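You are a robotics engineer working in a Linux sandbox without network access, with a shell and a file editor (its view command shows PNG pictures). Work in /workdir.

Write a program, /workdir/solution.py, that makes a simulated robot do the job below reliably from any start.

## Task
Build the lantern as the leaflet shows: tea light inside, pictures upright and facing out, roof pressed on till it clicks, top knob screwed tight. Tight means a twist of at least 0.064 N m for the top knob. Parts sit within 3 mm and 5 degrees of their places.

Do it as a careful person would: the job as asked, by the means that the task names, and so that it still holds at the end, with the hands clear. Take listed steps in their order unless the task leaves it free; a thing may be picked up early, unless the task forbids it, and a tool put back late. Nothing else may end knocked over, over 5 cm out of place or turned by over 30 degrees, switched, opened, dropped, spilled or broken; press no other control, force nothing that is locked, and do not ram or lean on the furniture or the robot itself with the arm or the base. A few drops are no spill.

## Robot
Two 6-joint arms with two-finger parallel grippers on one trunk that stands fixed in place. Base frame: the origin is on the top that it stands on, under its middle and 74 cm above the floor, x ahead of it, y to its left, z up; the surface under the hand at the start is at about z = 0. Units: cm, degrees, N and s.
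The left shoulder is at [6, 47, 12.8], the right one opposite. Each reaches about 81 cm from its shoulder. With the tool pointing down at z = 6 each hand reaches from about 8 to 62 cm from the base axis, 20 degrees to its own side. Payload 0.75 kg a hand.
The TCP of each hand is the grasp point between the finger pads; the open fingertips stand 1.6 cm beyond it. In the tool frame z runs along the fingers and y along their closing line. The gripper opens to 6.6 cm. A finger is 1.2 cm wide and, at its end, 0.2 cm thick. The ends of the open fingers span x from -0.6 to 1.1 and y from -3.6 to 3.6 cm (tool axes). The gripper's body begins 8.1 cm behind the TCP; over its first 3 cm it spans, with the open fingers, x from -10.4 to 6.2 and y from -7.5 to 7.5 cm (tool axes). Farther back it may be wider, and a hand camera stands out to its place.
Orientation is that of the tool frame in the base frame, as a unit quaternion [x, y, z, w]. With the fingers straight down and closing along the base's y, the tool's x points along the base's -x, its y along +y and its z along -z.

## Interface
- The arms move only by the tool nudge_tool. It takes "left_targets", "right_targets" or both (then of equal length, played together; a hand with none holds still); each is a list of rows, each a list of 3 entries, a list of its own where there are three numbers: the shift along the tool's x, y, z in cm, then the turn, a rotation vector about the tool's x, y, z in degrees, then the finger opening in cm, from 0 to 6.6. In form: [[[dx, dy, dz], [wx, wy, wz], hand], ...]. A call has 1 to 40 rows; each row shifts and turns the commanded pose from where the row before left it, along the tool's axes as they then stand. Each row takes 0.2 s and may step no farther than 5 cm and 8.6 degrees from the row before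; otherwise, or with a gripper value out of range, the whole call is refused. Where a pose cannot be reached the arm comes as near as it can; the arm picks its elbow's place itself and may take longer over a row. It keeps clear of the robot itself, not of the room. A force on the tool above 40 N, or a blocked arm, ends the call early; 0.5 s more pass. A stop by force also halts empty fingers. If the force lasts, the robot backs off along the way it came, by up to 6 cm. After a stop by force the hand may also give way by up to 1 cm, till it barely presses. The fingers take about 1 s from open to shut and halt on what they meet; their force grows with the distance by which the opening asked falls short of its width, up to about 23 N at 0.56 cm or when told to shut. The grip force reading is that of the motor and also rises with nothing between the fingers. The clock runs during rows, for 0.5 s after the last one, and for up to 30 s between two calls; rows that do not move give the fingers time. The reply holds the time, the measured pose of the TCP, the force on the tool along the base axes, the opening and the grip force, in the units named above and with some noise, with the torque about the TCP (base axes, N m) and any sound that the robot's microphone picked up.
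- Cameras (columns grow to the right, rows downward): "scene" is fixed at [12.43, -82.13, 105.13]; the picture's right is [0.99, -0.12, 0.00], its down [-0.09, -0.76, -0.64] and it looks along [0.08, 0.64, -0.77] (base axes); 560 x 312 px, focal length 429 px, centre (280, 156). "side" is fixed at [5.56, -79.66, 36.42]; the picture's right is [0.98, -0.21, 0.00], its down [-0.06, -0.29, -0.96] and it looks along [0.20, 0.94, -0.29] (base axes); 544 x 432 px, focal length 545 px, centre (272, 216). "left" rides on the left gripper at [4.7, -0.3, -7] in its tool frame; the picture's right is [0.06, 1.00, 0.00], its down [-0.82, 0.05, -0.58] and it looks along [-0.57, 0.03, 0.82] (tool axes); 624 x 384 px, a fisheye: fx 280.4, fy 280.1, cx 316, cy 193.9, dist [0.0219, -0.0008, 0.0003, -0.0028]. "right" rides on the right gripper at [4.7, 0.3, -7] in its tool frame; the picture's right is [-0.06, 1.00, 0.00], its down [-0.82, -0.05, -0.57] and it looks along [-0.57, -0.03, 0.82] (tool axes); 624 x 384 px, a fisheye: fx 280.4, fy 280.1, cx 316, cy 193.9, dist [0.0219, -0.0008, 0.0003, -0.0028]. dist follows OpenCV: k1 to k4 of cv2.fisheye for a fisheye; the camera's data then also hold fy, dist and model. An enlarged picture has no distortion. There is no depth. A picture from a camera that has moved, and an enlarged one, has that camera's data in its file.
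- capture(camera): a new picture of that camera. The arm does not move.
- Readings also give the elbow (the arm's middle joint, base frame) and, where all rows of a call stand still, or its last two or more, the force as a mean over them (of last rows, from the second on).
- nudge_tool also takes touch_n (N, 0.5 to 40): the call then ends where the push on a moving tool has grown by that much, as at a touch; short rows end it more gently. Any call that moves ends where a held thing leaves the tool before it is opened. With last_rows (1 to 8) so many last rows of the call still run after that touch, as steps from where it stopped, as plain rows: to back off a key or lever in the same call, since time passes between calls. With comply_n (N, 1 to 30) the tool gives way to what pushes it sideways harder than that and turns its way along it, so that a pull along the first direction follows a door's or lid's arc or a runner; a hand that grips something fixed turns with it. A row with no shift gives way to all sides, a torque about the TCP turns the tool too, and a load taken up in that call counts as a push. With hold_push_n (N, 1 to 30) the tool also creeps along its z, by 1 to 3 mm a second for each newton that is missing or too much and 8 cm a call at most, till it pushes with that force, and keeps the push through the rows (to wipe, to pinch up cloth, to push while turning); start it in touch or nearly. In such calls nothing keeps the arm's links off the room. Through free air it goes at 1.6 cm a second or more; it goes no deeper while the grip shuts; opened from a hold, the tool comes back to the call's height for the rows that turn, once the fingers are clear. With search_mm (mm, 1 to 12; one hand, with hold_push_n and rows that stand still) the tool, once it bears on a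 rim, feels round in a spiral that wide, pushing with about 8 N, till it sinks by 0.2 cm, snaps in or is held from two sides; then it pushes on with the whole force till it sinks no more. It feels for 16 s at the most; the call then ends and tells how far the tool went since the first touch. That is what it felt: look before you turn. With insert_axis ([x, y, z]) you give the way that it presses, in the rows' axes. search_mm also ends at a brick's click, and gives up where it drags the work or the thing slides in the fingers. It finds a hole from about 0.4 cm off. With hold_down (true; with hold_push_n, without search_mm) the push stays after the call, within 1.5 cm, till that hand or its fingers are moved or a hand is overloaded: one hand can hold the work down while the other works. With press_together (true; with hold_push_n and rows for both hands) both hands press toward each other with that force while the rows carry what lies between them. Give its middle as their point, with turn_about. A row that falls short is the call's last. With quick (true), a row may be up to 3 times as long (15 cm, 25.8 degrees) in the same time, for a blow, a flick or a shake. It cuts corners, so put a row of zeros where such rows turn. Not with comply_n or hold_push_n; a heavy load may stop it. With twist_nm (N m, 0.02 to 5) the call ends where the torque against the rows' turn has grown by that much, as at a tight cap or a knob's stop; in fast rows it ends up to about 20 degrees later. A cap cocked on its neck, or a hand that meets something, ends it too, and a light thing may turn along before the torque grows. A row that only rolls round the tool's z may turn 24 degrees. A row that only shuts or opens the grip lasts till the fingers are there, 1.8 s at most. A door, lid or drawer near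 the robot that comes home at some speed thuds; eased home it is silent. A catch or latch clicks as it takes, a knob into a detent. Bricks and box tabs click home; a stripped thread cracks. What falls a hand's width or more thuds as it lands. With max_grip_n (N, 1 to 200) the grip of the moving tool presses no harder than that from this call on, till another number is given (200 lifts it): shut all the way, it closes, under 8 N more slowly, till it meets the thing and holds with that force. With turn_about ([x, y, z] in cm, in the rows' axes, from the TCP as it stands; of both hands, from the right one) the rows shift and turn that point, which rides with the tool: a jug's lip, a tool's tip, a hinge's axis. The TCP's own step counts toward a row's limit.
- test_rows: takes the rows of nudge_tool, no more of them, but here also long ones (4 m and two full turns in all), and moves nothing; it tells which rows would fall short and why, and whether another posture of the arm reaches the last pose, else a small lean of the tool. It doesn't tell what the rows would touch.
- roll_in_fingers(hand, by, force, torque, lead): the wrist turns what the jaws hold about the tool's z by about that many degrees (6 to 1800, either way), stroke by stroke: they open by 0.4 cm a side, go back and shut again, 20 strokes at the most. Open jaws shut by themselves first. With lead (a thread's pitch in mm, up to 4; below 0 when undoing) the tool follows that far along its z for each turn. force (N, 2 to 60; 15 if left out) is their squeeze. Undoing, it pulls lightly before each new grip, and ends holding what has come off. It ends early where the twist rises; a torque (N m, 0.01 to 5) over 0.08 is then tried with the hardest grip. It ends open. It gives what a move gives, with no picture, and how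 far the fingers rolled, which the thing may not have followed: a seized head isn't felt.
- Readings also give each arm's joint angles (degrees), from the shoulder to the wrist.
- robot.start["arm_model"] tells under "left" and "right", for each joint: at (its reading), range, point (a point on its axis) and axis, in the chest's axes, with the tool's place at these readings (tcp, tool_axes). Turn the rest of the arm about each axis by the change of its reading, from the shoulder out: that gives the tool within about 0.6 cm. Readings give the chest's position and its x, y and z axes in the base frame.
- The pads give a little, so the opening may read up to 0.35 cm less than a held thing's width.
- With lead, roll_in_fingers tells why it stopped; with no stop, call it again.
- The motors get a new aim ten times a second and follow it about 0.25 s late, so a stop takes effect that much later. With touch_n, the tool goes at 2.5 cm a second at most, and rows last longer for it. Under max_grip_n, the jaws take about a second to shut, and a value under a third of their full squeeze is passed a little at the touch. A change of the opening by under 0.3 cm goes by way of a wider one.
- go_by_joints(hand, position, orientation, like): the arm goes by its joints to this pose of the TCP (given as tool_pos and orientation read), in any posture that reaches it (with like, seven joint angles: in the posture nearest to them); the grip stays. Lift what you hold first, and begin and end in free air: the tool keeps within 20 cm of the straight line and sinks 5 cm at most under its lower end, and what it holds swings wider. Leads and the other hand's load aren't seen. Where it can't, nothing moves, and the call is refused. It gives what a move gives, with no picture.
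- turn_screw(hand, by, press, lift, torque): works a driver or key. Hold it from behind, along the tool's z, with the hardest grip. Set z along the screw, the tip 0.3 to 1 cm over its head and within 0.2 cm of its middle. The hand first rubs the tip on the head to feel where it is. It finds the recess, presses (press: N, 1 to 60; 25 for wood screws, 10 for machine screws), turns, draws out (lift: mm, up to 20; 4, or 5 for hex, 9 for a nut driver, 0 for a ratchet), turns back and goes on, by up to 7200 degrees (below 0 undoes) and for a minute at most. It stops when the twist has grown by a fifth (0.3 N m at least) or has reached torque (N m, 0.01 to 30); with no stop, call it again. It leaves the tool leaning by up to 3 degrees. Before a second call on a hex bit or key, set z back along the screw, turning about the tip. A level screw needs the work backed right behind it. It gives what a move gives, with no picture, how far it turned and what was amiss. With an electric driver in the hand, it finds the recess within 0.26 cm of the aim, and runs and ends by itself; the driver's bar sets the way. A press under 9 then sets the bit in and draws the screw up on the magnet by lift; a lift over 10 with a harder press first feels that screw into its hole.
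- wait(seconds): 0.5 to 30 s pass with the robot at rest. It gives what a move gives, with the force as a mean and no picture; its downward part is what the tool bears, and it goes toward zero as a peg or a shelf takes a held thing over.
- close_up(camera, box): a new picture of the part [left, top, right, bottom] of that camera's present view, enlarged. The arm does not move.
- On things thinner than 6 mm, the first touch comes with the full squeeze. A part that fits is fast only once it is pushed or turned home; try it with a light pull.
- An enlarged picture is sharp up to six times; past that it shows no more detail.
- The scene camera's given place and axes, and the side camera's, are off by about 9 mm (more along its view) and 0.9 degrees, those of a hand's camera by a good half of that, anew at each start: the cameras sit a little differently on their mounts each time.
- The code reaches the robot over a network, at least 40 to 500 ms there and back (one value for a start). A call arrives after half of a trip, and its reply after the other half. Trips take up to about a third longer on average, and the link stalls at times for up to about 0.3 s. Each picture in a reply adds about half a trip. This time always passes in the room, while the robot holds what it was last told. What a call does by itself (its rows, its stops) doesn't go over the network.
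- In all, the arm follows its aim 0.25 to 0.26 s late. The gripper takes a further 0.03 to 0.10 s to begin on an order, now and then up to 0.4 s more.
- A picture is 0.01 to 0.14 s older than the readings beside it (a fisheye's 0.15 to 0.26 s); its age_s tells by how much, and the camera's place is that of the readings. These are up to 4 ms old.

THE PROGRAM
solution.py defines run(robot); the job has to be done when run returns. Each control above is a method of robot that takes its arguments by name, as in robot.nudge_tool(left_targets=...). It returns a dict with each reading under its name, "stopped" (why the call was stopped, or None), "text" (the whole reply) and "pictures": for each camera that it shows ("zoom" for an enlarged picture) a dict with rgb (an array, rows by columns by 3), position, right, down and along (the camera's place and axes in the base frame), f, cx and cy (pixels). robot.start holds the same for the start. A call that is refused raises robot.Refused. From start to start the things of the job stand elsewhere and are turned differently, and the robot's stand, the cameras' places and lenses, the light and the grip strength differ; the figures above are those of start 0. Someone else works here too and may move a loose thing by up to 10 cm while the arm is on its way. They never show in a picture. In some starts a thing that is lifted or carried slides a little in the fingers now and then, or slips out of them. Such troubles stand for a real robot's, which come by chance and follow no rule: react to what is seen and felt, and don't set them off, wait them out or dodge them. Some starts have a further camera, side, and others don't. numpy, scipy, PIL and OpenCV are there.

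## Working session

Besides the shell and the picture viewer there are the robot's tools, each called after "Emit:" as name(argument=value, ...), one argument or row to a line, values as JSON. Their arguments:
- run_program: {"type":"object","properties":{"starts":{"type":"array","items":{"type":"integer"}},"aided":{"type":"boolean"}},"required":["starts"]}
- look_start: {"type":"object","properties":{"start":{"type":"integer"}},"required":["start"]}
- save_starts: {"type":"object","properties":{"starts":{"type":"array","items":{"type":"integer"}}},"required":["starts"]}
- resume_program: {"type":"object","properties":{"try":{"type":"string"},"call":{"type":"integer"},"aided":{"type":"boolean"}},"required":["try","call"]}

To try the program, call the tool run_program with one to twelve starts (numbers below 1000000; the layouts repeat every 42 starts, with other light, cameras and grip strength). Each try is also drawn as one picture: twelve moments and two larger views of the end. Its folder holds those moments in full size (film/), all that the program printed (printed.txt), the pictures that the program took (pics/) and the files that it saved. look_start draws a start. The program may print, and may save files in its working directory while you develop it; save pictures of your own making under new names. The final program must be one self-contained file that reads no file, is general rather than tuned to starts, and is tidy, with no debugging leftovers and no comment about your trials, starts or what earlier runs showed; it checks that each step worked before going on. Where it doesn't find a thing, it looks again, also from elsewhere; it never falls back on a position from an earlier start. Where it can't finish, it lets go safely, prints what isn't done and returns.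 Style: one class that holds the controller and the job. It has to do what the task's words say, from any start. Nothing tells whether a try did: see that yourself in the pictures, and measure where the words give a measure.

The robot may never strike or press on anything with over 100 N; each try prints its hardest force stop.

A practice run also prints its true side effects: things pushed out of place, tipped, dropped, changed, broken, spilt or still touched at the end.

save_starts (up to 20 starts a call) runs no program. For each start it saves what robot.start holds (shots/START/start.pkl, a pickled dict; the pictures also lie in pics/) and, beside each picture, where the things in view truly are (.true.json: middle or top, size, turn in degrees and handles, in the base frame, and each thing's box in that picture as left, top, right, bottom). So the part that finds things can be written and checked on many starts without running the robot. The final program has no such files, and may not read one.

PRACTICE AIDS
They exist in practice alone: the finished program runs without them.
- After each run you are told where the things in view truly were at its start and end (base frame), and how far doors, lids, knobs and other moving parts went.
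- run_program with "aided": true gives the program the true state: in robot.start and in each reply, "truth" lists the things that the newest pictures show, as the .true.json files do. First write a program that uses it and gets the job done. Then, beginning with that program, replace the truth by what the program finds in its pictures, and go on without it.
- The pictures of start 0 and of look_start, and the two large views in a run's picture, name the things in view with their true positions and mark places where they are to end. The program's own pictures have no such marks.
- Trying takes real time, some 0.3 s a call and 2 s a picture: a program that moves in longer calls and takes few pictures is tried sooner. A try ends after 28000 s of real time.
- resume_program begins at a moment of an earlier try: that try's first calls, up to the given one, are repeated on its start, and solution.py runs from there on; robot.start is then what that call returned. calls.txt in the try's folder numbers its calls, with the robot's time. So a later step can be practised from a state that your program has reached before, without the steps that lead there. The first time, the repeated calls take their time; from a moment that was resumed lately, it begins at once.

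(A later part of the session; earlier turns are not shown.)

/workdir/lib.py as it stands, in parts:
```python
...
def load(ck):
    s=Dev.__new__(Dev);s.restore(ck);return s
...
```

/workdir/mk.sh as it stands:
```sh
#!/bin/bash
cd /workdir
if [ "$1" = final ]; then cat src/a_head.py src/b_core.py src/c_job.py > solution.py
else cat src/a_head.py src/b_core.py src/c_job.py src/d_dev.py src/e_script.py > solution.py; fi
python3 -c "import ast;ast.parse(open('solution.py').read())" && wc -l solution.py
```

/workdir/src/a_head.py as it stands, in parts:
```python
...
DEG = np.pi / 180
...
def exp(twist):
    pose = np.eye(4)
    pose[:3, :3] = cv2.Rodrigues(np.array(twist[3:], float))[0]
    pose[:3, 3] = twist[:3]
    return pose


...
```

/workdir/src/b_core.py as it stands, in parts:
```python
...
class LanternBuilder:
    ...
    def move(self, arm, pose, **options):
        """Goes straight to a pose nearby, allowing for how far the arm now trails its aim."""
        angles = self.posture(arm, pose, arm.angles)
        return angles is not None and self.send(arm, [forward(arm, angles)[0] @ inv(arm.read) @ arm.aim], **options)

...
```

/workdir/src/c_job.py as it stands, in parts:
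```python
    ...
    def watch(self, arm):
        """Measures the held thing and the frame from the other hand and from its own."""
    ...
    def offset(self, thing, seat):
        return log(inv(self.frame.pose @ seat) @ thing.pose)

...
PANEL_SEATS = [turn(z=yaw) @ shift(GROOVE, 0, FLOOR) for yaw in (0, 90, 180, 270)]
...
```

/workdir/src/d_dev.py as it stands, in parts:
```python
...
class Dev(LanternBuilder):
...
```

```bash
cd /workdir && cat src/b_core.py
```

```text
# ---------------------------------------------------------------- the controller and the job

JOINTS = [0, 1, 3, 4, 5, 6]
# Standard deviations: joint offsets, sag under load, play in the joints, camera mount.
PLAY = np.array([0.15, 0.2, 0.25, 0.3, 0.3, 0.3]) * DEG
ARM_DOUBT = np.r_[[2.5 * DEG] * 6, [2 * DEG] * 6, PLAY, [0.45] * 3, [0.4 * DEG] * 3]
OPEN, SHUT = 6.6, 0.0


def doubt(*values):
    """Standard deviations of a pose, given in cm and degrees."""
    return np.array(values) * [1, 1, 1, DEG, DEG, DEG]


class LanternBuilder:
    def __init__(self, robot):
        self.robot = robot
        self.cov = np.zeros((0, 0))
        self.things = []
        self.arms = [self.add_arm(name) for name in ("left", "right")]
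        self.nest, self.frame = self.add("nest", NEST), self.add("frame", FRAME)
        self.racks = [self.add("rack", RACK) for _ in range(2)]
        self.panels = [self.add("panel", PANEL) for _ in range(4)]
        self.light, self.roof = self.add("tea light", LIGHT), self.add("roof", ROOF)
        self.knob, self.leaflet = self.add("top knob", KNOB), self.add("leaflet", LEAFLET)
        self.body = [Record(model=TRUNK, pose=np.eye(4))] + [
            Record(model=COLUMN, pose=shift(*arm.points[1, :2])) for arm in self.arms]
        self.read(robot.start)
        for arm in self.arms:
            arm.aim = arm.read

    # ------------------------------------------------------------ the filter

    def grow(self, deviations):
        size = len(self.cov)
        self.cov = np.pad(self.cov, (0, len(deviations)))
        self.cov[size:, size:] = np.diag(np.square(deviations))
        return slice(size, len(self.cov))

    def add_arm(self, name):
        start = self.robot.start
        data = start["arm_model"][name]
        chest = rigid(start["chest position"], Rotation.from_matrix(np.transpose(start["chest axes"])))
        axes = np.array(data["axis"])[JOINTS] @ chest[:3, :3].T
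        tool = chest @ rigid(data["tcp"], Rotation.from_matrix(np.transpose(data["tool_axes"])))
        view = make_view(start["pictures"][name], np.ones(3, np.float32))
        zero = np.array(data["at"])[JOINTS] * DEG
        return Record(name=name, zero=zero, angles=zero, limits=np.array(data["range"])[JOINTS].T * DEG,
                      points=apply(chest, np.array(data["point"])[JOINTS]), tool=tool,
                      axes=axes / norm(axes, axis=1, keepdims=True), errors=np.zeros((3, 6)),
                      mount=inv(tool) @ view.pose, gain=view.gain, index=self.grow(ARM_DOUBT),
                      grip=OPEN, load=None)

    def add(self, name, part):
        thing = Record(name=name, model=part, pose=None, holder=None, seat=None, index=self.grow(np.ones(6)))
        self.things.append(thing)
        return thing

    def known(self, *without):
        return [t for t in self.things if t.pose is not None and not any(t is w for w in without)]

    def other(self, arm):
        return self.arms[arm is self.arms[0]]

    def slip(self, arm, angles):
        """What the true joint angles have beyond the read ones."""
        offset, sag, play = arm.errors
        return offset + sag * levers(arm, angles) + play

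    def refresh(self):
        for arm in self.arms:
            arm.pose, arm.twists, _ = forward(arm, arm.angles + self.slip(arm, arm.angles))
            if arm.load:
                arm.load.pose = arm.pose @ arm.load.in_hand

    def read(self, reply):
        """Takes in a reply's readings; what is known of the play fades as the joints move."""
        for arm in self.arms:
            arm.read = rigid(reply[arm.name + "_tool_pos"], Rotation.from_quat(reply[arm.name + "_orientation"]))
            rough = np.array(reply[arm.name + "_joint angles"])[JOINTS] * DEG
            angles = inverse(arm, arm.read, rough)
            angles = rough if angles is None else angles
            kept = np.exp(-norm(angles - arm.angles) / (40 * DEG))
            play = slice(arm.index.start + 12, arm.index.start + 18)
            arm.errors[2] *= kept
            self.cov[play] *= kept
            self.cov[:, play] *= kept
            self.cov[play, play] += np.diag((1 - kept ** 2) * PLAY ** 2)
            arm.angles, arm.opening = angles, reply[arm.name + "_opening"]
        self.refresh()

    def adjust(self, step):
        for arm in self.arms:
            arm.errors += step[arm.index][:18].reshape(3, 6)
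            arm.mount = arm.mount @ exp(step[arm.index][18:])
        for thing in self.known():
            if thing.holder:
                thing.in_hand = thing.in_hand @ exp(step[thing.index])
            else:
                thing.pose = thing.pose @ exp(step[thing.index])
        self.refresh()

    def put(self, thing, pose, deviations, base=None):
        """Sets a thing's pose anew, with its doubt counted from the base thing's pose if given."""
        thing.pose = pose
        if thing.holder:
            thing.in_hand = inv(thing.holder.pose) @ pose
        link = np.zeros((6, len(self.cov))) if base is None else adjoint(inv(pose)) @ self.motion(base)
        shared = link @ self.cov
        self.cov[thing.index], self.cov[:, thing.index] = shared, shared.T
        self.cov[thing.index, thing.index] = shared @ link.T + np.diag(deviations ** 2)

    def loosen(self, thing, deviations):
        self.cov[thing.index, thing.index] += np.diag(deviations ** 2)

    def arm_motion(self, arm, camera=False):
        """How the tool or its camera moves in the base frame with the filter's state."""
        slopes = np.zeros((6, len(self.cov)))
        slopes[:, arm.index] = np.c_[arm.twists, arm.twists * levers(arm, arm.angles), arm.twists,
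                                     adjoint(arm.pose @ arm.mount) * camera]
        return slopes

    def motion(self, thing):
        slopes = self.arm_motion(thing.holder) if thing.holder else np.zeros((6, len(self.cov)))
        if thing.index:
            slopes[:, thing.index] = adjoint(thing.pose)
        return slopes

    # ------------------------------------------------------------ looking

    def look(self, arm, points=None, margin=25):
        """A picture from a hand's camera: all of its view, or enlarged around the points."""
        if points is None:
            picture = self.robot.capture(camera=arm.name)["pictures"][arm.name]
        else:
            arm.lens.pose = arm.pose @ arm.mount
            pixels = np.clip(project(arm.lens, points), 0, arm.lens.size)
            half = np.clip(np.ptp(pixels, axis=0).max() / 2 + margin, 55, 150)
            middle = np.clip((pixels.min(0) + pixels.max(0)) / 2, half, arm.lens.size - half)
            frame = [int(v) for v in np.r_[middle - half, middle + half]]
            picture = self.robot.close_up(camera=arm.name, box=frame)["pictures"]["zoom"]
        view = make_view(picture, arm.gain)
        view.arm, view.pose, arm.gain = arm, arm.pose @ arm.mount, view.gain
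        if points is None:
            arm.lens = Record(focal=view.focal, centre=view.centre, fisheye=view.fisheye, size=view.size)
        return view

    def scenery(self, view, thing):
        """All that may hide the thing or lie behind it."""
        masks = [Record(model=MASKS[side], pose=arm.pose @ shift(y=side * arm.opening / 2))
                 for arm in self.arms for side in (1, -1)]
        masks.append(Record(model=HAND_MASK, pose=self.other(view.arm).pose))
        return self.known(thing) + self.body + masks

    def match(self, view, thing, least=0.5, others=None):
        """Fits the thing to the view and updates the filter if enough of its edges are found."""
        arm = view.arm

        def relative():
            view.pose = arm.pose @ arm.mount
            return inv(view.pose) @ (thing.pose if thing.index else arm.pose)

        seen = relative()
        slopes = adjoint(inv(thing.pose)) @ (self.motion(thing) - self.arm_motion(arm, camera=True))
        spread = slopes @ self.cov @ slopes.T
        grain = norm(seen[:3, 3]) / min(view.focal[0], 900)
        prior = spread + np.diag(doubt(*[0.005 + 0.25 * grain] * 3, *[0.05 + 1.5 * grain] * 3) ** 2)
        others = self.scenery(view, thing) if others is None else others
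        twist, left, support = fit(view, thing.model, thing.pose, others, prior)
        if support < least or twist @ np.linalg.solve(prior, twist) > 60:
            return False
        gain = self.cov @ slopes.T @ inv(prior)
        goal = seen @ exp(spread @ np.linalg.solve(prior, twist))
        for _ in range(3):
            self.adjust(gain @ log(inv(relative()) @ goal))
        relative()
        self.cov -= gain @ (prior - left) @ gain.T
        self.cov = (self.cov + self.cov.T) / 2
        return True

    def match_fingers(self, view):
        """Finds where the camera sits from the outline of its own fingers."""
        arm = view.arm
        part = model(*[((FINGER + [0, arm.opening / 2, 0]) * [1, side, 1], BLACK) for side in (1, -1)])
        ends = part.points[:, 2] > -2
        part.points, part.runs, part.front, part.back = (
            values[ends] for values in (part.points, part.runs, part.front, part.back))
        return self.match(view, Record(name="fingers", model=part, pose=arm.pose, holder=arm, index=None), 0.6, [])

    def discover(self, view, thing, least):
        """Spots a thing that stands on the bench and confirms it by its edges."""
        thing.pose = None
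        for score, pose in spot([view], thing.model):
            middle = apply(pose, thing.model.probes[0][1]).mean(0, keepdims=True)
            taken = any(distance(other, middle)[0] < 0.5 for other in self.known())
            if score >= least and not taken and norm(middle - view.pose[:3, 3]) < 55:
                self.put(thing, pose, doubt(1.5, 1.5, 0.02, 0.1, 0.1, 7 if len(thing.model.yaws) > 1 else 0.1))
                if self.match(view, thing, 0.6):
                    return True
                thing.pose = None
        return False

    def read_picture(self, view, panel):
        """Turns the panel's model round, if need be, so that its picture faces +x."""
        eye = apply(inv(panel.pose), view.pose[:3, 3]) - [0, 0, 5]
        points = apply(panel.pose, box([0], np.linspace(-2.6, 2.6, 12), np.linspace(2.8, 7, 10)))
        sight = points - view.pose[:3, 3]
        owner = cast([panel] + self.scenery(view, panel), view.pose[:3, 3], sight / norm(sight, axis=1)[:, None])[3]
        shades = lookup(view.tones[..., 0], project(view, points), np.nan)[owner == 0]
        shades = shades[np.isfinite(shades)]
        clarity = abs(eye[0]) / (eye @ eye) * view.focal[0] * len(shades) / len(points)
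        if len(shades) > 70 and clarity > max(panel.clarity, 1.2):
            panel.clarity, panel.contrast = clarity, np.ptp(np.percentile(shades, (8, 80)))
            if (panel.contrast > 0.15) != (eye[0] > 0):
                flip = adjoint(turn(z=180))
                panel.pose = panel.pose @ turn(z=180)
                self.cov[panel.index] = flip @ self.cov[panel.index]
                self.cov[:, panel.index] = self.cov[:, panel.index] @ flip.T

    def take_stock(self, arm):
        """Looks from where the hand is: refines what is known and searches for the rest."""
        view = self.look(arm)
        if not arm.load:
            self.match_fingers(view)
        for thing in [self.frame, self.nest] + self.racks:
            if thing.pose is not None:
                self.match(view, thing, 0.55)
        if self.frame.pose is None and self.discover(view, self.frame, 0.45):
            self.put(self.nest, self.frame.pose, doubt(0.06, 0.06, 0.01, 0.05, 0.05, 0.5), self.frame)
            self.match(view, self.nest)
        for rack, panels in zip(self.racks, (self.panels[:2], self.panels[2:])):
            if rack.pose is None and self.discover(view, rack, 0.4):
                for panel, place in zip(panels, (-5, 5)):
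                    self.put(panel, rack.pose @ shift(0, place, 0.4), doubt(0.05, 0.5, 0.03, 0.2, 1, 0.3), rack)
                    panel.clarity = 0
        for panel in self.panels:
            if panel.pose is not None and not panel.holder and self.match(view, panel, 0.55):
                self.read_picture(view, panel)
        for thing, least in ((self.roof, 0.45), (self.knob, 0.55), (self.light, 0.6)):
            if thing.pose is None:
                self.discover(view, thing, least)
        return view

    # ------------------------------------------------------------ moving

    def posture(self, arm, pose, seed=None):
        """Read joint angles that truly put the tool at the pose, or None if out of range."""
        if seed is None:
            wrist = apply(pose, np.array([0, 0, -20.0])) - arm.points[1]
            ahead = arm.points[4] - arm.points[1]
            swing = np.angle(complex(*wrist[:2]) / complex(*ahead[:2])) * arm.axes[0, 2]
            if norm(wrist) > 60.2:
                return None
            seed = np.r_[arm.zero[0] + swing, np.array([10, 80, 0, 80, 0]) * DEG]
        angles = inverse(arm, pose, seed)
        if angles is None:
            return None
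        angles = angles - self.slip(arm, angles - self.slip(arm, angles))
        angles[5] = (angles[5] + np.pi) % (2 * np.pi) - np.pi
        return angles

    def strain(self, arm, angles):
        """A posture's cost: nought when at ease, growing toward the limits, infinite beyond."""
        if angles is None:
            return np.inf
        low, high = arm.limits / DEG
        low[2:5], high[3] = (26, -100, 12), 100
        room = np.minimum(angles / DEG - low, high - angles / DEG) - 4
        if room.min() < 0:
            return np.inf
        return (np.maximum(0, 1 - room / [10, 10, 25, 40, 15, 15]) ** 2) @ [1, 1, 4, 1, 1, 1]

    def balls(self, arm, angles, opening):
        """Spheres that cover the hand and the forearm in a posture."""
        pose, _, joints = forward(arm, angles + self.slip(arm, angles))
        finger = FINGER_BALLS + [0, opening / 2, 0, 0]
        balls = np.r_[finger, finger * [1, -1, 1, 1], HAND_BALLS]
        forearm = np.linspace(joints[4], joints[2], 6)[1:]
        return pose, np.r_[np.c_[apply(pose, balls[:, :3]), balls[:, 3]], np.c_[forearm, [4.5] * 5]]

    def gap(self, balls, *without):
        """Least distance from the spheres to the things and the robot's fixed parts."""
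        things = [thing for thing in self.known(*without) if not thing.holder]
        return min((distance(thing, balls[:, :3]) - balls[:, 3]).min() for thing in things + self.body)

    @staticmethod
    def apart(balls, others):
        return (norm(balls[:, None, :3] - others[:, :3], axis=2) - balls[:, 3:] - others[:, 3]).min()

    def send(self, arm, aims, stride=2.5, rest=1, **options):
        """Leads the arm's aim through read poses in straight pieces; tells whether all rows ran."""
        rows, ends, aim = [], [], arm.aim
        for goal in aims:
            step = log(inv(aim) @ goal)
            for left in range(int(max(norm(step[:3]) / stride, norm(step[3:]) / (7 * DEG))) + 1, 0, -1):
                step = log(inv(aim) @ goal) / left
                aim = aim @ exp(step)
                rows.append([step[:3].tolist(), (step[3:] / DEG).tolist(), arm.grip])
                ends.append(aim)
        rows += [[[0, 0, 0], [0, 0, 0], arm.grip]] * rest
        ends += [aim] * rest
        for first in range(0, len(rows), 40):
            reply = self.robot.nudge_tool(**{arm.name + "_targets": rows[first:first + 40]}, **options)
            self.read(reply)
            arm.aim = ends[:first + 40][-1]
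            if reply["stopped"] or "out of reach" in reply["text"] or norm((arm.aim - arm.read)[:3, 3]) > 3:
                arm.aim = arm.read
                return False
        return True

    def move(self, arm, pose, **options):
        """Goes straight to a pose nearby, allowing for how far the arm now trails its aim."""
        angles = self.posture(arm, pose, arm.angles)
        return angles is not None and self.send(arm, [forward(arm, angles)[0] @ inv(arm.read) @ arm.aim], **options)

    def route(self, arm, angles):
        """The lowest arc through the joints to a posture that keeps clear, and its clearance."""
        partner = self.other(arm)
        partner = self.balls(partner, partner.angles, partner.opening)[1]
        shares = np.linspace(0, 1, int(np.abs(angles - arm.angles).max() / (5 * DEG)) + 6)[:, None]
        best = None
        for lift in (0, 5, 10, 16, 24, 34):
            arc = np.sin(np.pi * shares) ** 0.7 * lift * DEG * [0, -1, 0, 0, 0.6, 0]
            path = np.clip(arm.angles + shares * (angles - arm.angles) + arc, *(arm.limits + [[0.03], [-0.03]]))
            gaps = []
            for step in path:
                pose, balls = self.balls(arm, step, arm.opening)
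                if arm.load:
                    corners = apply(pose @ arm.load.in_hand, arm.load.model.corners)
                    balls = np.r_[np.c_[corners, np.zeros(len(corners))], balls]
                gaps.append(min(self.gap(balls), self.apart(balls, partner) - 1, (balls[:, 2] - balls[:, 3]).min()))
            spare = (gaps - np.minimum(3, np.interp(shares[:, 0], (0, 0.3, 0.7, 1), (gaps[0], 3, 3, gaps[-1])))).min()
            if best is None or spare > best[1] + 0.2:
                best = path[1:], spare
            if spare > -0.4:
                break
        return best

    def travel(self, arm, angles):
        path, _ = self.route(arm, angles)
        return self.send(arm, [shift(z=0.3) @ forward(arm, step)[0] for step in path], stride=3.5, rest=2)

    def set_grip(self, arm, opening, **options):
        arm.grip = opening
        self.send(arm, [], rest=3, **options)
```

```bash
cd /workdir && cat src/c_job.py src/d_dev.py src/e_script.py; cat lib.py
```

```text
    # ------------------------------------------------------------ planning

    def effort(self, arm, poses, opening, *touched):
        """Cost of taking the hand through the poses: strained postures and want of clearance."""
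        cost, angles = 0.0, None
        for pose in poses:
            angles = self.posture(arm, pose, angles)
            cost += self.strain(arm, angles)
            if cost == np.inf:
                break
            cost += 5 * max(0, 0.8 - self.gap(self.balls(arm, angles, opening)[1], *touched)) ** 2
        return cost

    def vantage(self, arm, target, poses, facing=None):
        """A posture from which the arm sees the target, clear of the other hand at its poses.

        facing is a direction from which, or from behind which, the view should be slanting.
        """
        worker = self.other(arm)
        busy = [self.balls(worker, self.posture(worker, pose), 3)[1] for pose in poses]
        everywhere = np.concatenate(busy)
        choices = []
        for yaw, far, pitch, lean in product(range(0, 360, 15), (22, 25, 29, 34, 40), (18, 28, 40), (10, 25, 40)):
            sight = (turn(z=yaw) @ turn(y=pitch))[:3, 0]
            slant = 0 if facing is None else abs(turn(z=yaw)[:3, 0] @ facing) - 0.72
            choices.append((far / 6 + abs(pitch - 28) / 25 + abs(55 - lean - pitch) / 40 + 12 * slant ** 2,
                            shift(*(target - far * sight)) @ downward(yaw, lean) @ shift(*-arm.mount[:3, 3])))
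        best = np.inf, None
        for cost, pose in sorted(choices, key=lambda choice: choice[0]):
            if cost > best[0]:
                break
            eye = apply(pose, arm.mount[:3, 3])
            sights = np.c_[np.linspace(eye, target, 8)[:-2], np.linspace(1, 2.5, 6)]
            hand = np.c_[apply(pose, HAND_BALLS[:, :3]), HAND_BALLS[:, 3]]
            if self.apart(hand, everywhere) < 3 or self.apart(sights, busy[0]) < 0 or self.gap(sights[:4]) < 0:
                continue
            angles = self.posture(arm, pose)
            cost += self.strain(arm, angles)
            if cost < best[0]:
                balls = self.balls(arm, angles, OPEN)[1]
                if min(self.gap(balls), self.apart(balls, everywhere)) > 3:
                    best = cost, angles
        return best[1]

    def panel_plan(self):
        """(panel, arm, grip, seat) for the panel to be set next, out of the easiest sharing of all."""
        panels = [panel for panel in self.panels if panel.seat is None]
        seats = [seat for seat in PANEL_SEATS if not any(panel.seat is seat for panel in self.panels)]
        table = {}
        for arm, side, lean in product(self.arms, (-90, 90), (0, 8, 16, 24, 32)):
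            grip = shift(0, -np.sign(side) * 1.0, PANEL_HEIGHT - 1.5) @ downward(side, lean) @ shift(*-PINCH)
            takes = [self.effort(arm, [shift(z=z) @ panel.pose @ grip for z in (4, 0)], 2, *self.panels)
                     for panel in panels]
            gives = [self.effort(arm, [self.frame.pose @ shift(z=9.5) @ seat @ grip], 0.3) for seat in seats]
            for (i, take), (j, give) in product(enumerate(takes), enumerate(gives)):
                cost = 0.4 * take + give + (lean / 20) ** 2 + 1
                if (i, j) not in table or cost < table[i, j][0]:
                    table[i, j] = min(cost, 1e3), arm, grip
        order = min(permutations(range(len(seats))), key=lambda o: sum(table[pair][0] for pair in enumerate(o)))
        i, j = min(enumerate(order), key=lambda pair: table[pair][0])
        return panels[i], *table[i, j][1:], seats[j]

    # ------------------------------------------------------------ handling

    def grasp(self, arm, thing, grip, width):
        """Takes the thing with the tool at grip (in the thing's axes), looking twice on the way."""
        arm.grip = min(width + 2.2, OPEN)
        self.travel(arm, self.posture(arm, shift(z=5) @ thing.pose @ grip))
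        for height in (2.5, 0):
            view = self.look(arm, apply(thing.pose, thing.model.corners))
            for rack in self.racks:
                self.match(view, rack)
            self.loosen(thing, doubt(0.2, 0.2, 0, 0, 0, 1))
            self.match(view, thing)
            self.move(arm, shift(z=height) @ thing.pose @ grip)
            self.move(arm, shift(z=height) @ thing.pose @ grip)
        self.move(arm, thing.pose @ grip)
        self.set_grip(arm, SHUT)
        arm.load, thing.holder = thing, arm
        pose = arm.pose @ shift(y=-apply(inv(arm.pose) @ thing.pose, np.zeros(3))[1]) @ inv(arm.pose) @ thing.pose
        self.put(thing, pose, doubt(0.15, 0.15, 0.15, 2, 2, 2))

    def release(self, arm, opening):
        thing = arm.load
        self.set_grip(arm, opening)
        arm.load = thing.holder = None
        self.put(thing, thing.pose, doubt(0.15, 0.15, 0.2, 1.5, 1.5, 1.5), self.frame)

    def watch(self, arm):
        """Measures the held thing and the frame from the other hand and from its own."""
        thing, watcher = arm.load, self.other(arm)
        self.loosen(thing, doubt(0.03, 0.03, 0.03, 0.4, 0.4, 0.2))
        self.loosen(self.frame, doubt(0.01, 0.01, 0, 0.02, 0.02, 0.05))
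        corners = np.r_[apply(thing.pose, thing.model.corners), apply(self.frame.pose, FRAME.corners)]
        seen = []
        for view in (self.look(watcher, corners, 10), self.look(arm, apply(arm.pose, box((1, 6), (-5, 5), [9])), 10)):
            self.match(view, self.nest)
            self.match(view, self.frame)
            seen.append(self.match(view, thing))
        return any(seen)

    def offset(self, thing, seat):
        return log(inv(self.frame.pose @ seat) @ thing.pose)

    def bring(self, arm, seat, height, **options):
        return self.move(arm, self.frame.pose @ seat @ shift(z=height) @ inv(arm.load.in_hand), **options)

    # ------------------------------------------------------------ the job

    def survey(self):
        views = []
        for arm in self.arms:
            side = np.sign(arm.points[1, 1])
            for x, y, z, yaw, lean in ((14, 14, 25, -20, -5), (26, 16, 22, -95, 0), (28, 26, 23, -145, -5), (16, 28, 26, -15, -5)):
                pose = shift(x, side * y, z) @ downward(side * yaw, lean)
                self.travel(arm, self.posture(arm, pose))
                views.append((self.take_stock(arm), arm.angles))
        for view, angles in views:
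            view.pose = forward(view.arm, angles + self.slip(view.arm, angles))[0] @ view.arm.mount
        for _, pose in spot([view for view, _ in views], LEAFLET)[:1]:
            self.put(self.leaflet, pose, doubt(1, 1, 0.02, 0.1, 0.1, 2))

    def build(self):
        self.survey()


PANEL_SEATS = [turn(z=yaw) @ shift(GROOVE, 0, FLOOR) for yaw in (0, 90, 180, 270)]


def run(robot):
    LanternBuilder(robot).build()


# ================================================================ development only
import pickle, time, os, traceback
np.set_printoptions(suppress=True, linewidth=200, precision=2)
def tw(T): x = log(T); return np.r_[x[:3], x[3:] / DEG]
class Tap:
    def __init__(s, robot): s.robot = robot; s.start = robot.start; s.Refused = robot.Refused; s.n = 0; s.tape = [('start', {}, robot.start)]; s.truth = None; s.last = robot.start
    def __getattr__(s, name):
        def call(**kw):
            r = getattr(s.robot, name)(**kw); s.n += 1
            s.tape.append((name, kw, r))
            if 'clock' in r: s.last = r
            if r.get('truth'): s.truth = r['truth']
            extra = [l for l in r['text'].split('\n') if not l.startswith(('left_', 'right_', 'chest', 'clock', 'taken')) and 'joints allow' not in l and 'of its own' not in l]
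            if extra or r['stopped']: print(f'  [{s.n}] {name}:', r['stopped'], ' | '.join(extra)[:400])
            return r
        return call
_fit = fit; LAST = {}
def fit(view, part, pose, others, prior):
    out = _fit(view, part, pose, others, prior); LAST.update(out=out, pose=pose @ exp(out[0]), others=others, prior=prior, cam=view.pose); return out
class Dev(LanternBuilder):
    shots = []; quiet = False
    def look(s, arm, *a, **k):
        v = super().look(arm, *a, **k); v.n = s.robot.n; v.marks = []; Dev.shots.append(Record(n=v.n, name=arm.name, im=np.clip(v.smooth, 0, 255).astype(np.uint8), marks=v.marks)); return v
    def match(s, view, thing, *a, **k):
        ok = super().match(view, thing, *a, **k); t, c, sup = LAST['out']
        if sup > 0:
            keep = view.pose; view.pose = LAST['cam']
            e = outline(view, thing.model, LAST['pose'], LAST['others']); view.marks.append((project(view, apply(LAST['pose'], e.points)), ok)); view.pose = keep
            if not s.quiet or not ok: print(f'   m[{view.n}] {view.arm.name[0]} f{view.focal[0]:.0f} {thing.name:9s} {"ok" if ok else "NO"} sup {sup:.2f} n {len(e.points)} chi {t @ np.linalg.solve(LAST["prior"], t):.0f}', np.r_[t[:3], t[3:] / DEG])
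        return ok
    def route(s, arm, angles):
        p, sp = super().route(arm, angles)
        if sp < -0.4: print('  route spare', arm.name, round(sp, 1))
        return p, sp
    def report(s):
        for t in s.known(): print('   ', t.name, tw(t.pose), np.sqrt(np.diag(s.cov[t.index, t.index]))[:3], *([round(t.clarity, 1), round(getattr(t, 'contrast', -1), 2)] if t.name == 'panel' else []))
        for a in s.arms: print('   ', a.name, *(a.errors / DEG), a.mount[:3, 3])
    def keep(s, tag):
        print(f'== checkpoint {tag} call {s.robot.n} clock {s.robot.last["clock"]}')
        pickle.dump({k: v for k, v in s.__dict__.items() if k != 'robot'}, open(f'ck_{tag}.pkl', 'wb'))
    def restore(s, f):
        s.__dict__.update(pickle.load(open(f, 'rb')))
        for t, m in zip(s.things, [NEST, FRAME, RACK, RACK] + [PANEL] * 4 + [LIGHT, ROOF, KNOB, LEAFLET]): t.model = m
    def dump(s):
        os.makedirs('ov', exist_ok=True)
        for v in Dev.shots:
            im = np.ascontiguousarray((255 * (v.im[..., ::-1] / 255.) ** 0.75).astype(np.uint8))
            for uv, ok in v.marks:
                for u in uv: cv2.circle(im, (int(u[0] * 8), int(u[1] * 8)), 7, (0, 255, 0) if ok else (255, 0, 255), -1, cv2.LINE_AA, 3)
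            cv2.imwrite(f'ov/{v.n:04d}_{v.name}.jpg', im, [1, 88])
        if TAPE: pickle.dump(s.robot.tape, open('tape.pkl', 'wb'))
TAPE = True
def run(robot):
    t0 = time.process_time(); s = Dev.__new__(Dev); tap = Tap(robot)
    try:
        if RESUME: s.robot = tap; s.restore(RESUME[0]); tap.n = RESUME[1]
        else: s.__init__(tap)
        script(s)
    except BaseException as e:
        print(traceback.format_exc())
        if not isinstance(e, Exception): raise
    finally:
        s.dump(); print('calls', tap.n, 'pictures', len(Dev.shots), 'cpu', round(time.process_time() - t0), 'clock', tap.last['clock'])
RESUME = ('/workdir/runs/012_start0/ck_hover.pkl', 33)
def state(s, arm, seat, tag):
    o = s.offset(arm.load, seat); r = s.robot.last
    print(f'{tag:6s}[{s.robot.n}] off', np.r_[o[:3], o[3:] / DEG], 'lag', (arm.aim - arm.read)[:3, 3], 'F', r[arm.name + '_wrist_force'], 'hand', tw(turn(z=-90) @ turn(y=180) @ arm.load.in_hand), 'fr', tw(inv(s.nest.pose) @ s.frame.pose))
def script(s):
    arm = s.arms[0]; seat = PANEL_SEATS[1]; M = 8.02
    s.watch(arm); Dev.quiet = True
    for off in ((0.2, 0), (-0.2, 0), (0, 0.2), (-0.15, -0.15)):
        S = seat @ shift(*off); print('---', off)
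        s.bring(arm, S, M + 1.5); s.watch(arm); state(s, arm, seat, 'hover')
        s.bring(arm, S, M + 0.8); s.bring(arm, S, M + 0.4); state(s, arm, seat, 'near')
        s.bring(arm, S, M - 0.3, stride=0.2); state(s, arm, seat, 'down'); s.watch(arm); state(s, arm, seat, 'seen')
        keep = arm.aim
        r = s.robot.nudge_tool(left_targets=[[[0, 0, 0], [0, 0, 0], 0]] * 4, hold_push_n=4, search_mm=4); s.read(r); arm.aim = arm.read
        state(s, arm, seat, 'srch'); s.watch(arm); state(s, arm, seat, 'seen')
        h = s.offset(arm.load, seat)[2]
        s.send(arm, [shift(z=M + 1.5 - h) @ arm.read], stride=0.5)
import sys
src=''.join(open(f'/workdir/src/{f}.py').read() for f in('a_head','b_core','c_job','d_dev'))
exec(src)
def load(ck):
    s=Dev.__new__(Dev);s.restore(ck);return s
def joints(run,ck,h,lo=0,hi=9999):
    tape=pickle.load(open(f'runs/{run}/tape.pkl','rb'));s=load(ck);arm=s.arms[h=='right'];aim=arm.aim;n=int(os.environ.get('N0',0));qa=arm.angles;prev=None
    for name,kw,r in tape[1:]:
        n+=1
        if name!='nudge_tool' or h+'_targets' not in kw: continue
        for d,w,g in kw[h+'_targets']: aim=aim@exp(np.r_[d,np.array(w)*DEG])
        read=rigid(r[h+'_tool_pos'],Rotation.from_quat(r[h+'_orientation']));q=inverse(arm,read,np.array(r[h+'_joint angles'])[JOINTS]*DEG);qa=inverse(arm,aim,q)
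        if prev is not None and lo<=n<=hi: print(n,len(kw[h+'_targets']),'daim',(qa-prev[0])/DEG,'dq',(q-prev[1])/DEG,'q-aim',(q-qa)/DEG)
        prev=qa,q
    print(q/DEG)
```

```bash
cd /workdir && ls runs/015_start0/ov | tail -20; python3 sheet.py tmp/a.jpg 3 0.7 runs/015_start0/ov/0078* runs/015_start0/ov/0079* runs/015_start0/ov/0081* runs/015_start0/ov/0082* 2>&1 | tail -2; cat sheet.py; tail -40 runs/015_start0/printed.txt | cut -c1-260
```

```text
0045_right.jpg
0046_left.jpg
0049_right.jpg
0050_left.jpg
0054_right.jpg
0055_left.jpg
0057_right.jpg
0058_left.jpg
0061_right.jpg
0062_left.jpg
0066_right.jpg
0067_left.jpg
0069_right.jpg
0070_left.jpg
0073_right.jpg
0074_left.jpg
0078_right.jpg
0079_left.jpg
0081_right.jpg
0082_left.jpg
import sys,cv2,numpy as np
def sheet(files,out,cols=3,scale=1.0,labels=None):
    ims=[cv2.imread(f) if isinstance(f,str) else f for f in files]
    ims=[cv2.resize(i,None,fx=scale,fy=scale,interpolation=cv2.INTER_AREA if scale<1 else cv2.INTER_CUBIC) for i in ims]
    h=max(i.shape[0] for i in ims);w=max(i.shape[1] for i in ims)
    rows=(len(ims)+cols-1)//cols
    S=np.zeros((rows*h,cols*w,3),np.uint8)
    for k,i in enumerate(ims):
        r,c=divmod(k,cols);S[r*h:r*h+i.shape[0],c*w:c*w+i.shape[1]]=i
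        l=labels[k] if labels else (files[k][-28:] if isinstance(files[k],str) else str(k))
        cv2.putText(S,l,(c*w+3,r*h+14),cv2.FONT_HERSHEY_SIMPLEX,0.45,(0,255,255),1)
    cv2.imwrite(out,S)
if __name__=='__main__':
    sheet(sys.argv[4:],sys.argv[1],int(sys.argv[2]),float(sys.argv[3]))
   m[35] l f656 nest      NO sup 0.46 n 44 chi 1 [ 0.02 -0.01  0.01 -0.05 -0.04 -0.02]
   m[35] l f656 frame     ok sup 0.58 n 291 chi 17 [ 0.05  0.03 -0.06 -0.05  0.26  0.37]
   m[35] l f656 panel     ok sup 0.96 n 31 chi 0 [-0.    0.01 -0.    0.04  0.05 -0.08]
--- (0.2, 0)
hover [38] off [ 0.11  0.04  8.86  0.67 -0.29  0.13] lag [-0.03  0.1   0.25] F [3.5, -8.1, 2.8] hand [ 0.   -0.6  -7.43  0.67  0.18  0.43] fr [ 0.    0.03  0.   -0.    0.06 -0.13]
near  [40] off [ 0.26 -0.02  8.4   0.   -0.18  0.09] lag [-0.2   0.04  0.74] F [5.0, -13.3, 2.7] hand [ 0.   -0.6  -7.43  0.67  0.18  0.43] fr [ 0.    0.03  0.   -0.    0.06 -0.13]
down  [41] off [ 0.16  0.02  7.91 -0.08  0.27  0.03] lag [-0.18  0.05  0.54] F [5.6, -10.9, 1.7] hand [ 0.   -0.6  -7.43  0.67  0.18  0.43] fr [ 0.    0.03  0.   -0.    0.06 -0.13]
seen  [43] off [ 0.1  -0.04  7.9  -0.26  0.5   0.1 ] lag [-0.18  0.05  0.54] F [5.6, -10.9, 1.7] hand [-0.01 -0.61 -7.55  0.55  0.28  0.35] fr [ 0.01  0.05  0.01 -0.02  0.06 -0.2 ]
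srch  [44] off [-0.21 -0.03  0.86 -0.47  1.21  0.05] lag [0. 0. 0.] F [-0.2, 2.1, 3.9] hand [-0.01 -0.61 -7.55  0.55  0.28  0.35] fr [ 0.01  0.05  0.01 -0.02  0.06 -0.2 ]
seen  [46] off [-0.22 -0.03  0.99 -0.49  1.32  0.21] lag [0. 0. 0.] F [-0.2, 2.1, 3.9] hand [-0.   -0.6  -7.57  0.32  0.08  0.31] fr [ 0.03  0.03  0.   -0.02  0.05 -0.15]
--- (-0.2, 0)
   m[49] r f464 panel     NO sup 0.50 n 56 chi 1 [-0.02 -0.13 -0.   -0.08  0.02  0.21]
hover [50] off [-0.33 -0.02 10.05 -0.69  0.3   0.02] lag [0.33 0.35 1.24] F [-0.5, 2.7, -4.6] hand [ 0.02 -0.6  -7.58 -0.11 -0.11  0.19] fr [ 0.01  0.02  0.   -0.03  0.04 -0.14]
near  [52] off [-0.11  0.05  8.58  0.25  0.13 -0.11] lag [0.32 0.34 0.44] F [3.0, -7.6, 4.1] hand [ 0.02 -0.6  -7.58 -0.11 -0.11  0.19] fr [ 0.01  0.02  0.   -0.03  0.04 -0.14]
down  [53] off [-0.09  0.03  7.81  0.14  0.11 -0.17] lag [0.32 0.22 0.34] F [2.1, -5.2, 3.4] hand [ 0.02 -0.6  -7.58 -0.11 -0.11  0.19] fr [ 0.01  0.02  0.   -0.03  0.04 -0.14]
seen  [55] off [-0.08 -0.02  7.69  0.2  -0.49 -0.14] lag [0.32 0.22 0.34] F [2.1, -5.2, 3.4] hand [ 0.08 -0.62 -7.7  -0.01 -0.77  0.03] fr [ 0.    0.02 -0.   -0.03  0.05 -0.23]
  [56] nudge_tool: stopped in row 4 (left hand): it sank and bears again, or is held from two sides; the commanded pose is now the measured one the left tool went since the first touch: [0.0, -0.02, -1.16] | stopped in row 4 (left hand): it sank and bears agai
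srch  [56] off [-0.14 -0.11  0.41 -0.05 -0.71 -0.09] lag [0. 0. 0.] F [-1.2, 1.2, -1.5] hand [ 0.08 -0.62 -7.7  -0.01 -0.77  0.03] fr [ 0.    0.02 -0.   -0.03  0.05 -0.23]
   m[58] l f656 frame     NO sup 0.14 n 130 chi 10 [ 0.04 -0.05  0.19 -0.2   0.02 -0.03]
seen  [58] off [-0.22 -0.06  0.55 -0.21 -0.5  -0.07] lag [0. 0. 0.] F [-1.2, 1.2, -1.5] hand [ 0.11 -0.61 -7.69 -0.14 -0.82  0.06] fr [ 0.03 -0.   -0.   -0.02  0.06 -0.25]
--- (0, 0.2)
hover [62] off [-0.19 -0.04  9.91 -0.26  0.65  0.41] lag [-0.09  0.19  0.68] F [4.9, -13.6, 3.5] hand [ 0.05 -0.6  -7.73  0.13 -0.6   0.17] fr [ 0.04 -0.01 -0.   -0.02  0.05 -0.17]
near  [64] off [-0.01  0.14  8.74  0.09  0.28  0.2 ] lag [-0.25  0.1   0.26] F [4.2, -9.5, 3.1] hand [ 0.05 -0.6  -7.73  0.13 -0.6   0.17] fr [ 0.04 -0.01 -0.   -0.02  0.05 -0.17]
down  [65] off [ 0.01  0.24  7.85 -0.02  0.27 -0.11] lag [-0.21  0.05  0.12] F [4.8, -7.9, 3.2] hand [ 0.05 -0.6  -7.73  0.13 -0.6   0.17] fr [ 0.04 -0.01 -0.   -0.02  0.05 -0.17]
seen  [67] off [-0.06  0.21  7.89 -0.15  0.68 -0.36] lag [-0.21  0.05  0.12] F [4.8, -7.9, 3.2] hand [ 0.01 -0.58 -7.76 -0.02 -0.24  0.2 ] fr [ 0.04  0.01 -0.   -0.03  0.06 -0.  ]
srch  [68] off [-0.23  0.06  0.53 -0.51  0.96 -0.39] lag [0. 0. 0.] F [1.4, 3.3, 5.2] hand [ 0.01 -0.58 -7.76 -0.02 -0.24  0.2 ] fr [ 0.04  0.01 -0.   -0.03  0.06 -0.  ]
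seen  [70] off [-0.26  0.04  0.73 -0.45  0.63 -0.13] lag [0. 0. 0.] F [1.4, 3.3, 5.2] hand [ 0.05 -0.6  -7.73  0.01 -0.97  0.32] fr [ 0.02 -0.01 -0.    0.03  0.06 -0.03]
--- (-0.15, -0.15)
   m[73] r f468 panel     NO sup 0.48 n 58 chi 1 [-0.05 -0.11 -0.07 -0.17  0.33  0.1 ]
hover [74] off [-0.28  0.18  9.75  0.03  0.39 -0.34] lag [0.63 0.32 1.52] F [1.4, -2.8, -3.6] hand [ 0.05 -0.61 -7.68 -0.09 -0.4   0.34] fr [ 0.   -0.   -0.    0.02  0.06 -0.04]
near  [76] off [-0.16 -0.17  8.73 -0.19  0.37  0.16] lag [0.68 0.43 0.57] F [0.0, -0.1, -1.5] hand [ 0.05 -0.61 -7.68 -0.09 -0.4   0.34] fr [ 0.   -0.   -0.    0.02  0.06 -0.04]
down  [77] off [-0.26 -0.31  8.29 -0.41  0.59  0.12] lag [ 0.57  0.45 -0.  ] F [0.4, -1.5, 4.6] hand [ 0.05 -0.61 -7.68 -0.09 -0.4   0.34] fr [ 0.   -0.   -0.    0.02  0.06 -0.04]
seen  [79] off [-0.32 -0.33  8.22 -0.31  1.02 -0.07] lag [ 0.57  0.45 -0.  ] F [0.4, -1.5, 4.6] hand [ 0.01 -0.63 -7.77 -0.01  0.03  0.11] fr [-0.01 -0.   -0.01  0.01  0.06 -0.03]
  [80] nudge_tool: stopped in row 4 (left hand): it sank and bears again, or is held from two sides; the commanded pose is now the measured one the left tool went since the first touch: [-0.13, -0.08, -0.56] | stopped in row 4 (left hand): it sank and bears ag
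srch  [80] off [-0.57 -0.34  7.57 -1.47  1.6  -0.02] lag [0. 0. 0.] F [-1.7, 3.5, -0.1] hand [ 0.01 -0.63 -7.77 -0.01  0.03  0.11] fr [-0.01 -0.   -0.01  0.01  0.06 -0.03]
   m[81] r f527 frame     NO sup 0.38 n 458 chi 12 [ 0.04 -0.05  0.01  0.23  0.1  -0.11]
   m[81] r f527 panel     NO sup 0.22 n 57 chi 9 [-0.18 -0.15  0.02 -0.44  0.11 -0.19]
   m[82] l f659 frame     NO sup 0.32 n 268 chi 11 [ 0.06  0.    0.05 -0.2  -0.05  0.17]
seen  [82] off [-0.52 -0.35  7.56 -1.4   1.1  -0.02] lag [0. 0. 0.] F [-1.7, 3.5, -0.1] hand [ 0.05 -0.63 -7.78  0.06 -0.47  0.11] fr [-0.01 -0.   -0.01  0.    0.06 -0.04]
calls 83 pictures 26 cpu 5 clock 155.9
```

View /workdir/start0/pics/000_side.png

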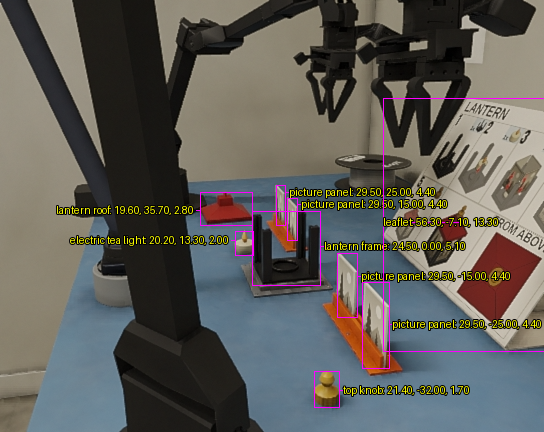

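```bash
cd /workdir && python3 sheet.py tmp/a.jpg 2 1.0 runs/015_start0/ov/0078* runs/015_start0/ov/0079* runs/015_start0/ov/0081* runs/015_start0/ov/0082*; python3 -c "
import cv2;print(cv2.imread('/workdir/tmp/a.jpg').shape)"
```

```text
(1248, 1248, 3)
```

View /workdir/tmp/a.jpg

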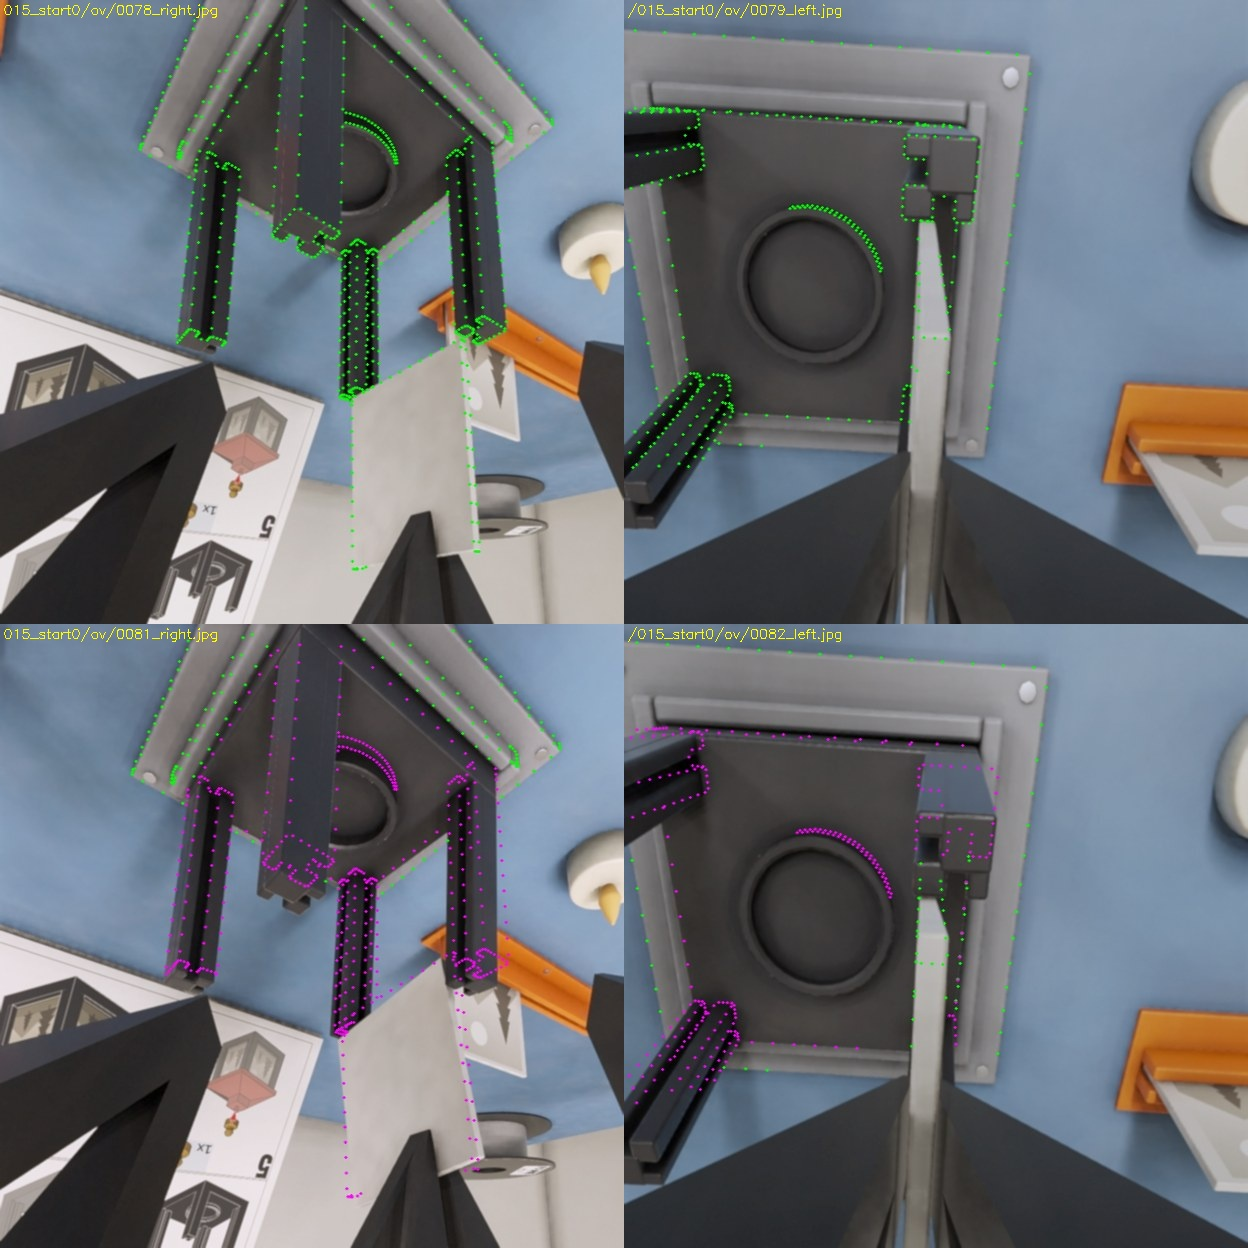

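```bash
cd /workdir && cat > src/e_script.py <<'EOF'
RESUME = ('/workdir/runs/012_start0/ck_hover.pkl', 33)
def state(s, arm, seat, tag):
    o = s.offset(arm.load, seat); r = s.robot.last
    print(f'{tag:6s}[{s.robot.n}] off', np.r_[o[:3], o[3:] / DEG], 'lag', (arm.aim - arm.read)[:3, 3], 'F', r[arm.name + '_wrist_force'])
def steer(s, arm, seat, dz, gain, **k):
    o = s.offset(arm.load, seat); t = o * (1 - gain); t[2] = o[2] + dz
    return s.move(arm, s.frame.pose @ seat @ exp(t) @ inv(arm.load.in_hand), **k)
def script(s):
    arm = s.arms[0]; seat = PANEL_SEATS[1]; M = 8.02
    s.watch(arm); Dev.quiet = True
    H = lambda: s.offset(arm.load, seat)[2]
    for gain, step in ((0.7, 0.15), (0.4, 0.15), (1.0, 0.15), (0.7, 0.3), (0.4, 0.3), (0.7, 0.15), (0.4, 0.15)):
        print('---', gain, step)
        steer(s, arm, seat, M + 2.5 - H(), 0.5); state(s, arm, seat, 'up')
        steer(s, arm, seat, -0.8, 0.5); state(s, arm, seat, 'rev')
        s.watch(arm); state(s, arm, seat, 'seen')
        for k in range(16):
            steer(s, arm, seat, -step if H() < M + 1 else -0.4, gain); state(s, arm, seat, 'down')
            if H() < M - 0.6 or (arm.aim - arm.read)[2, 3] < -0.3: break
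        s.watch(arm); state(s, arm, seat, 'seen')
EOF
./mk.sh
```

```text
999 solution.py
```

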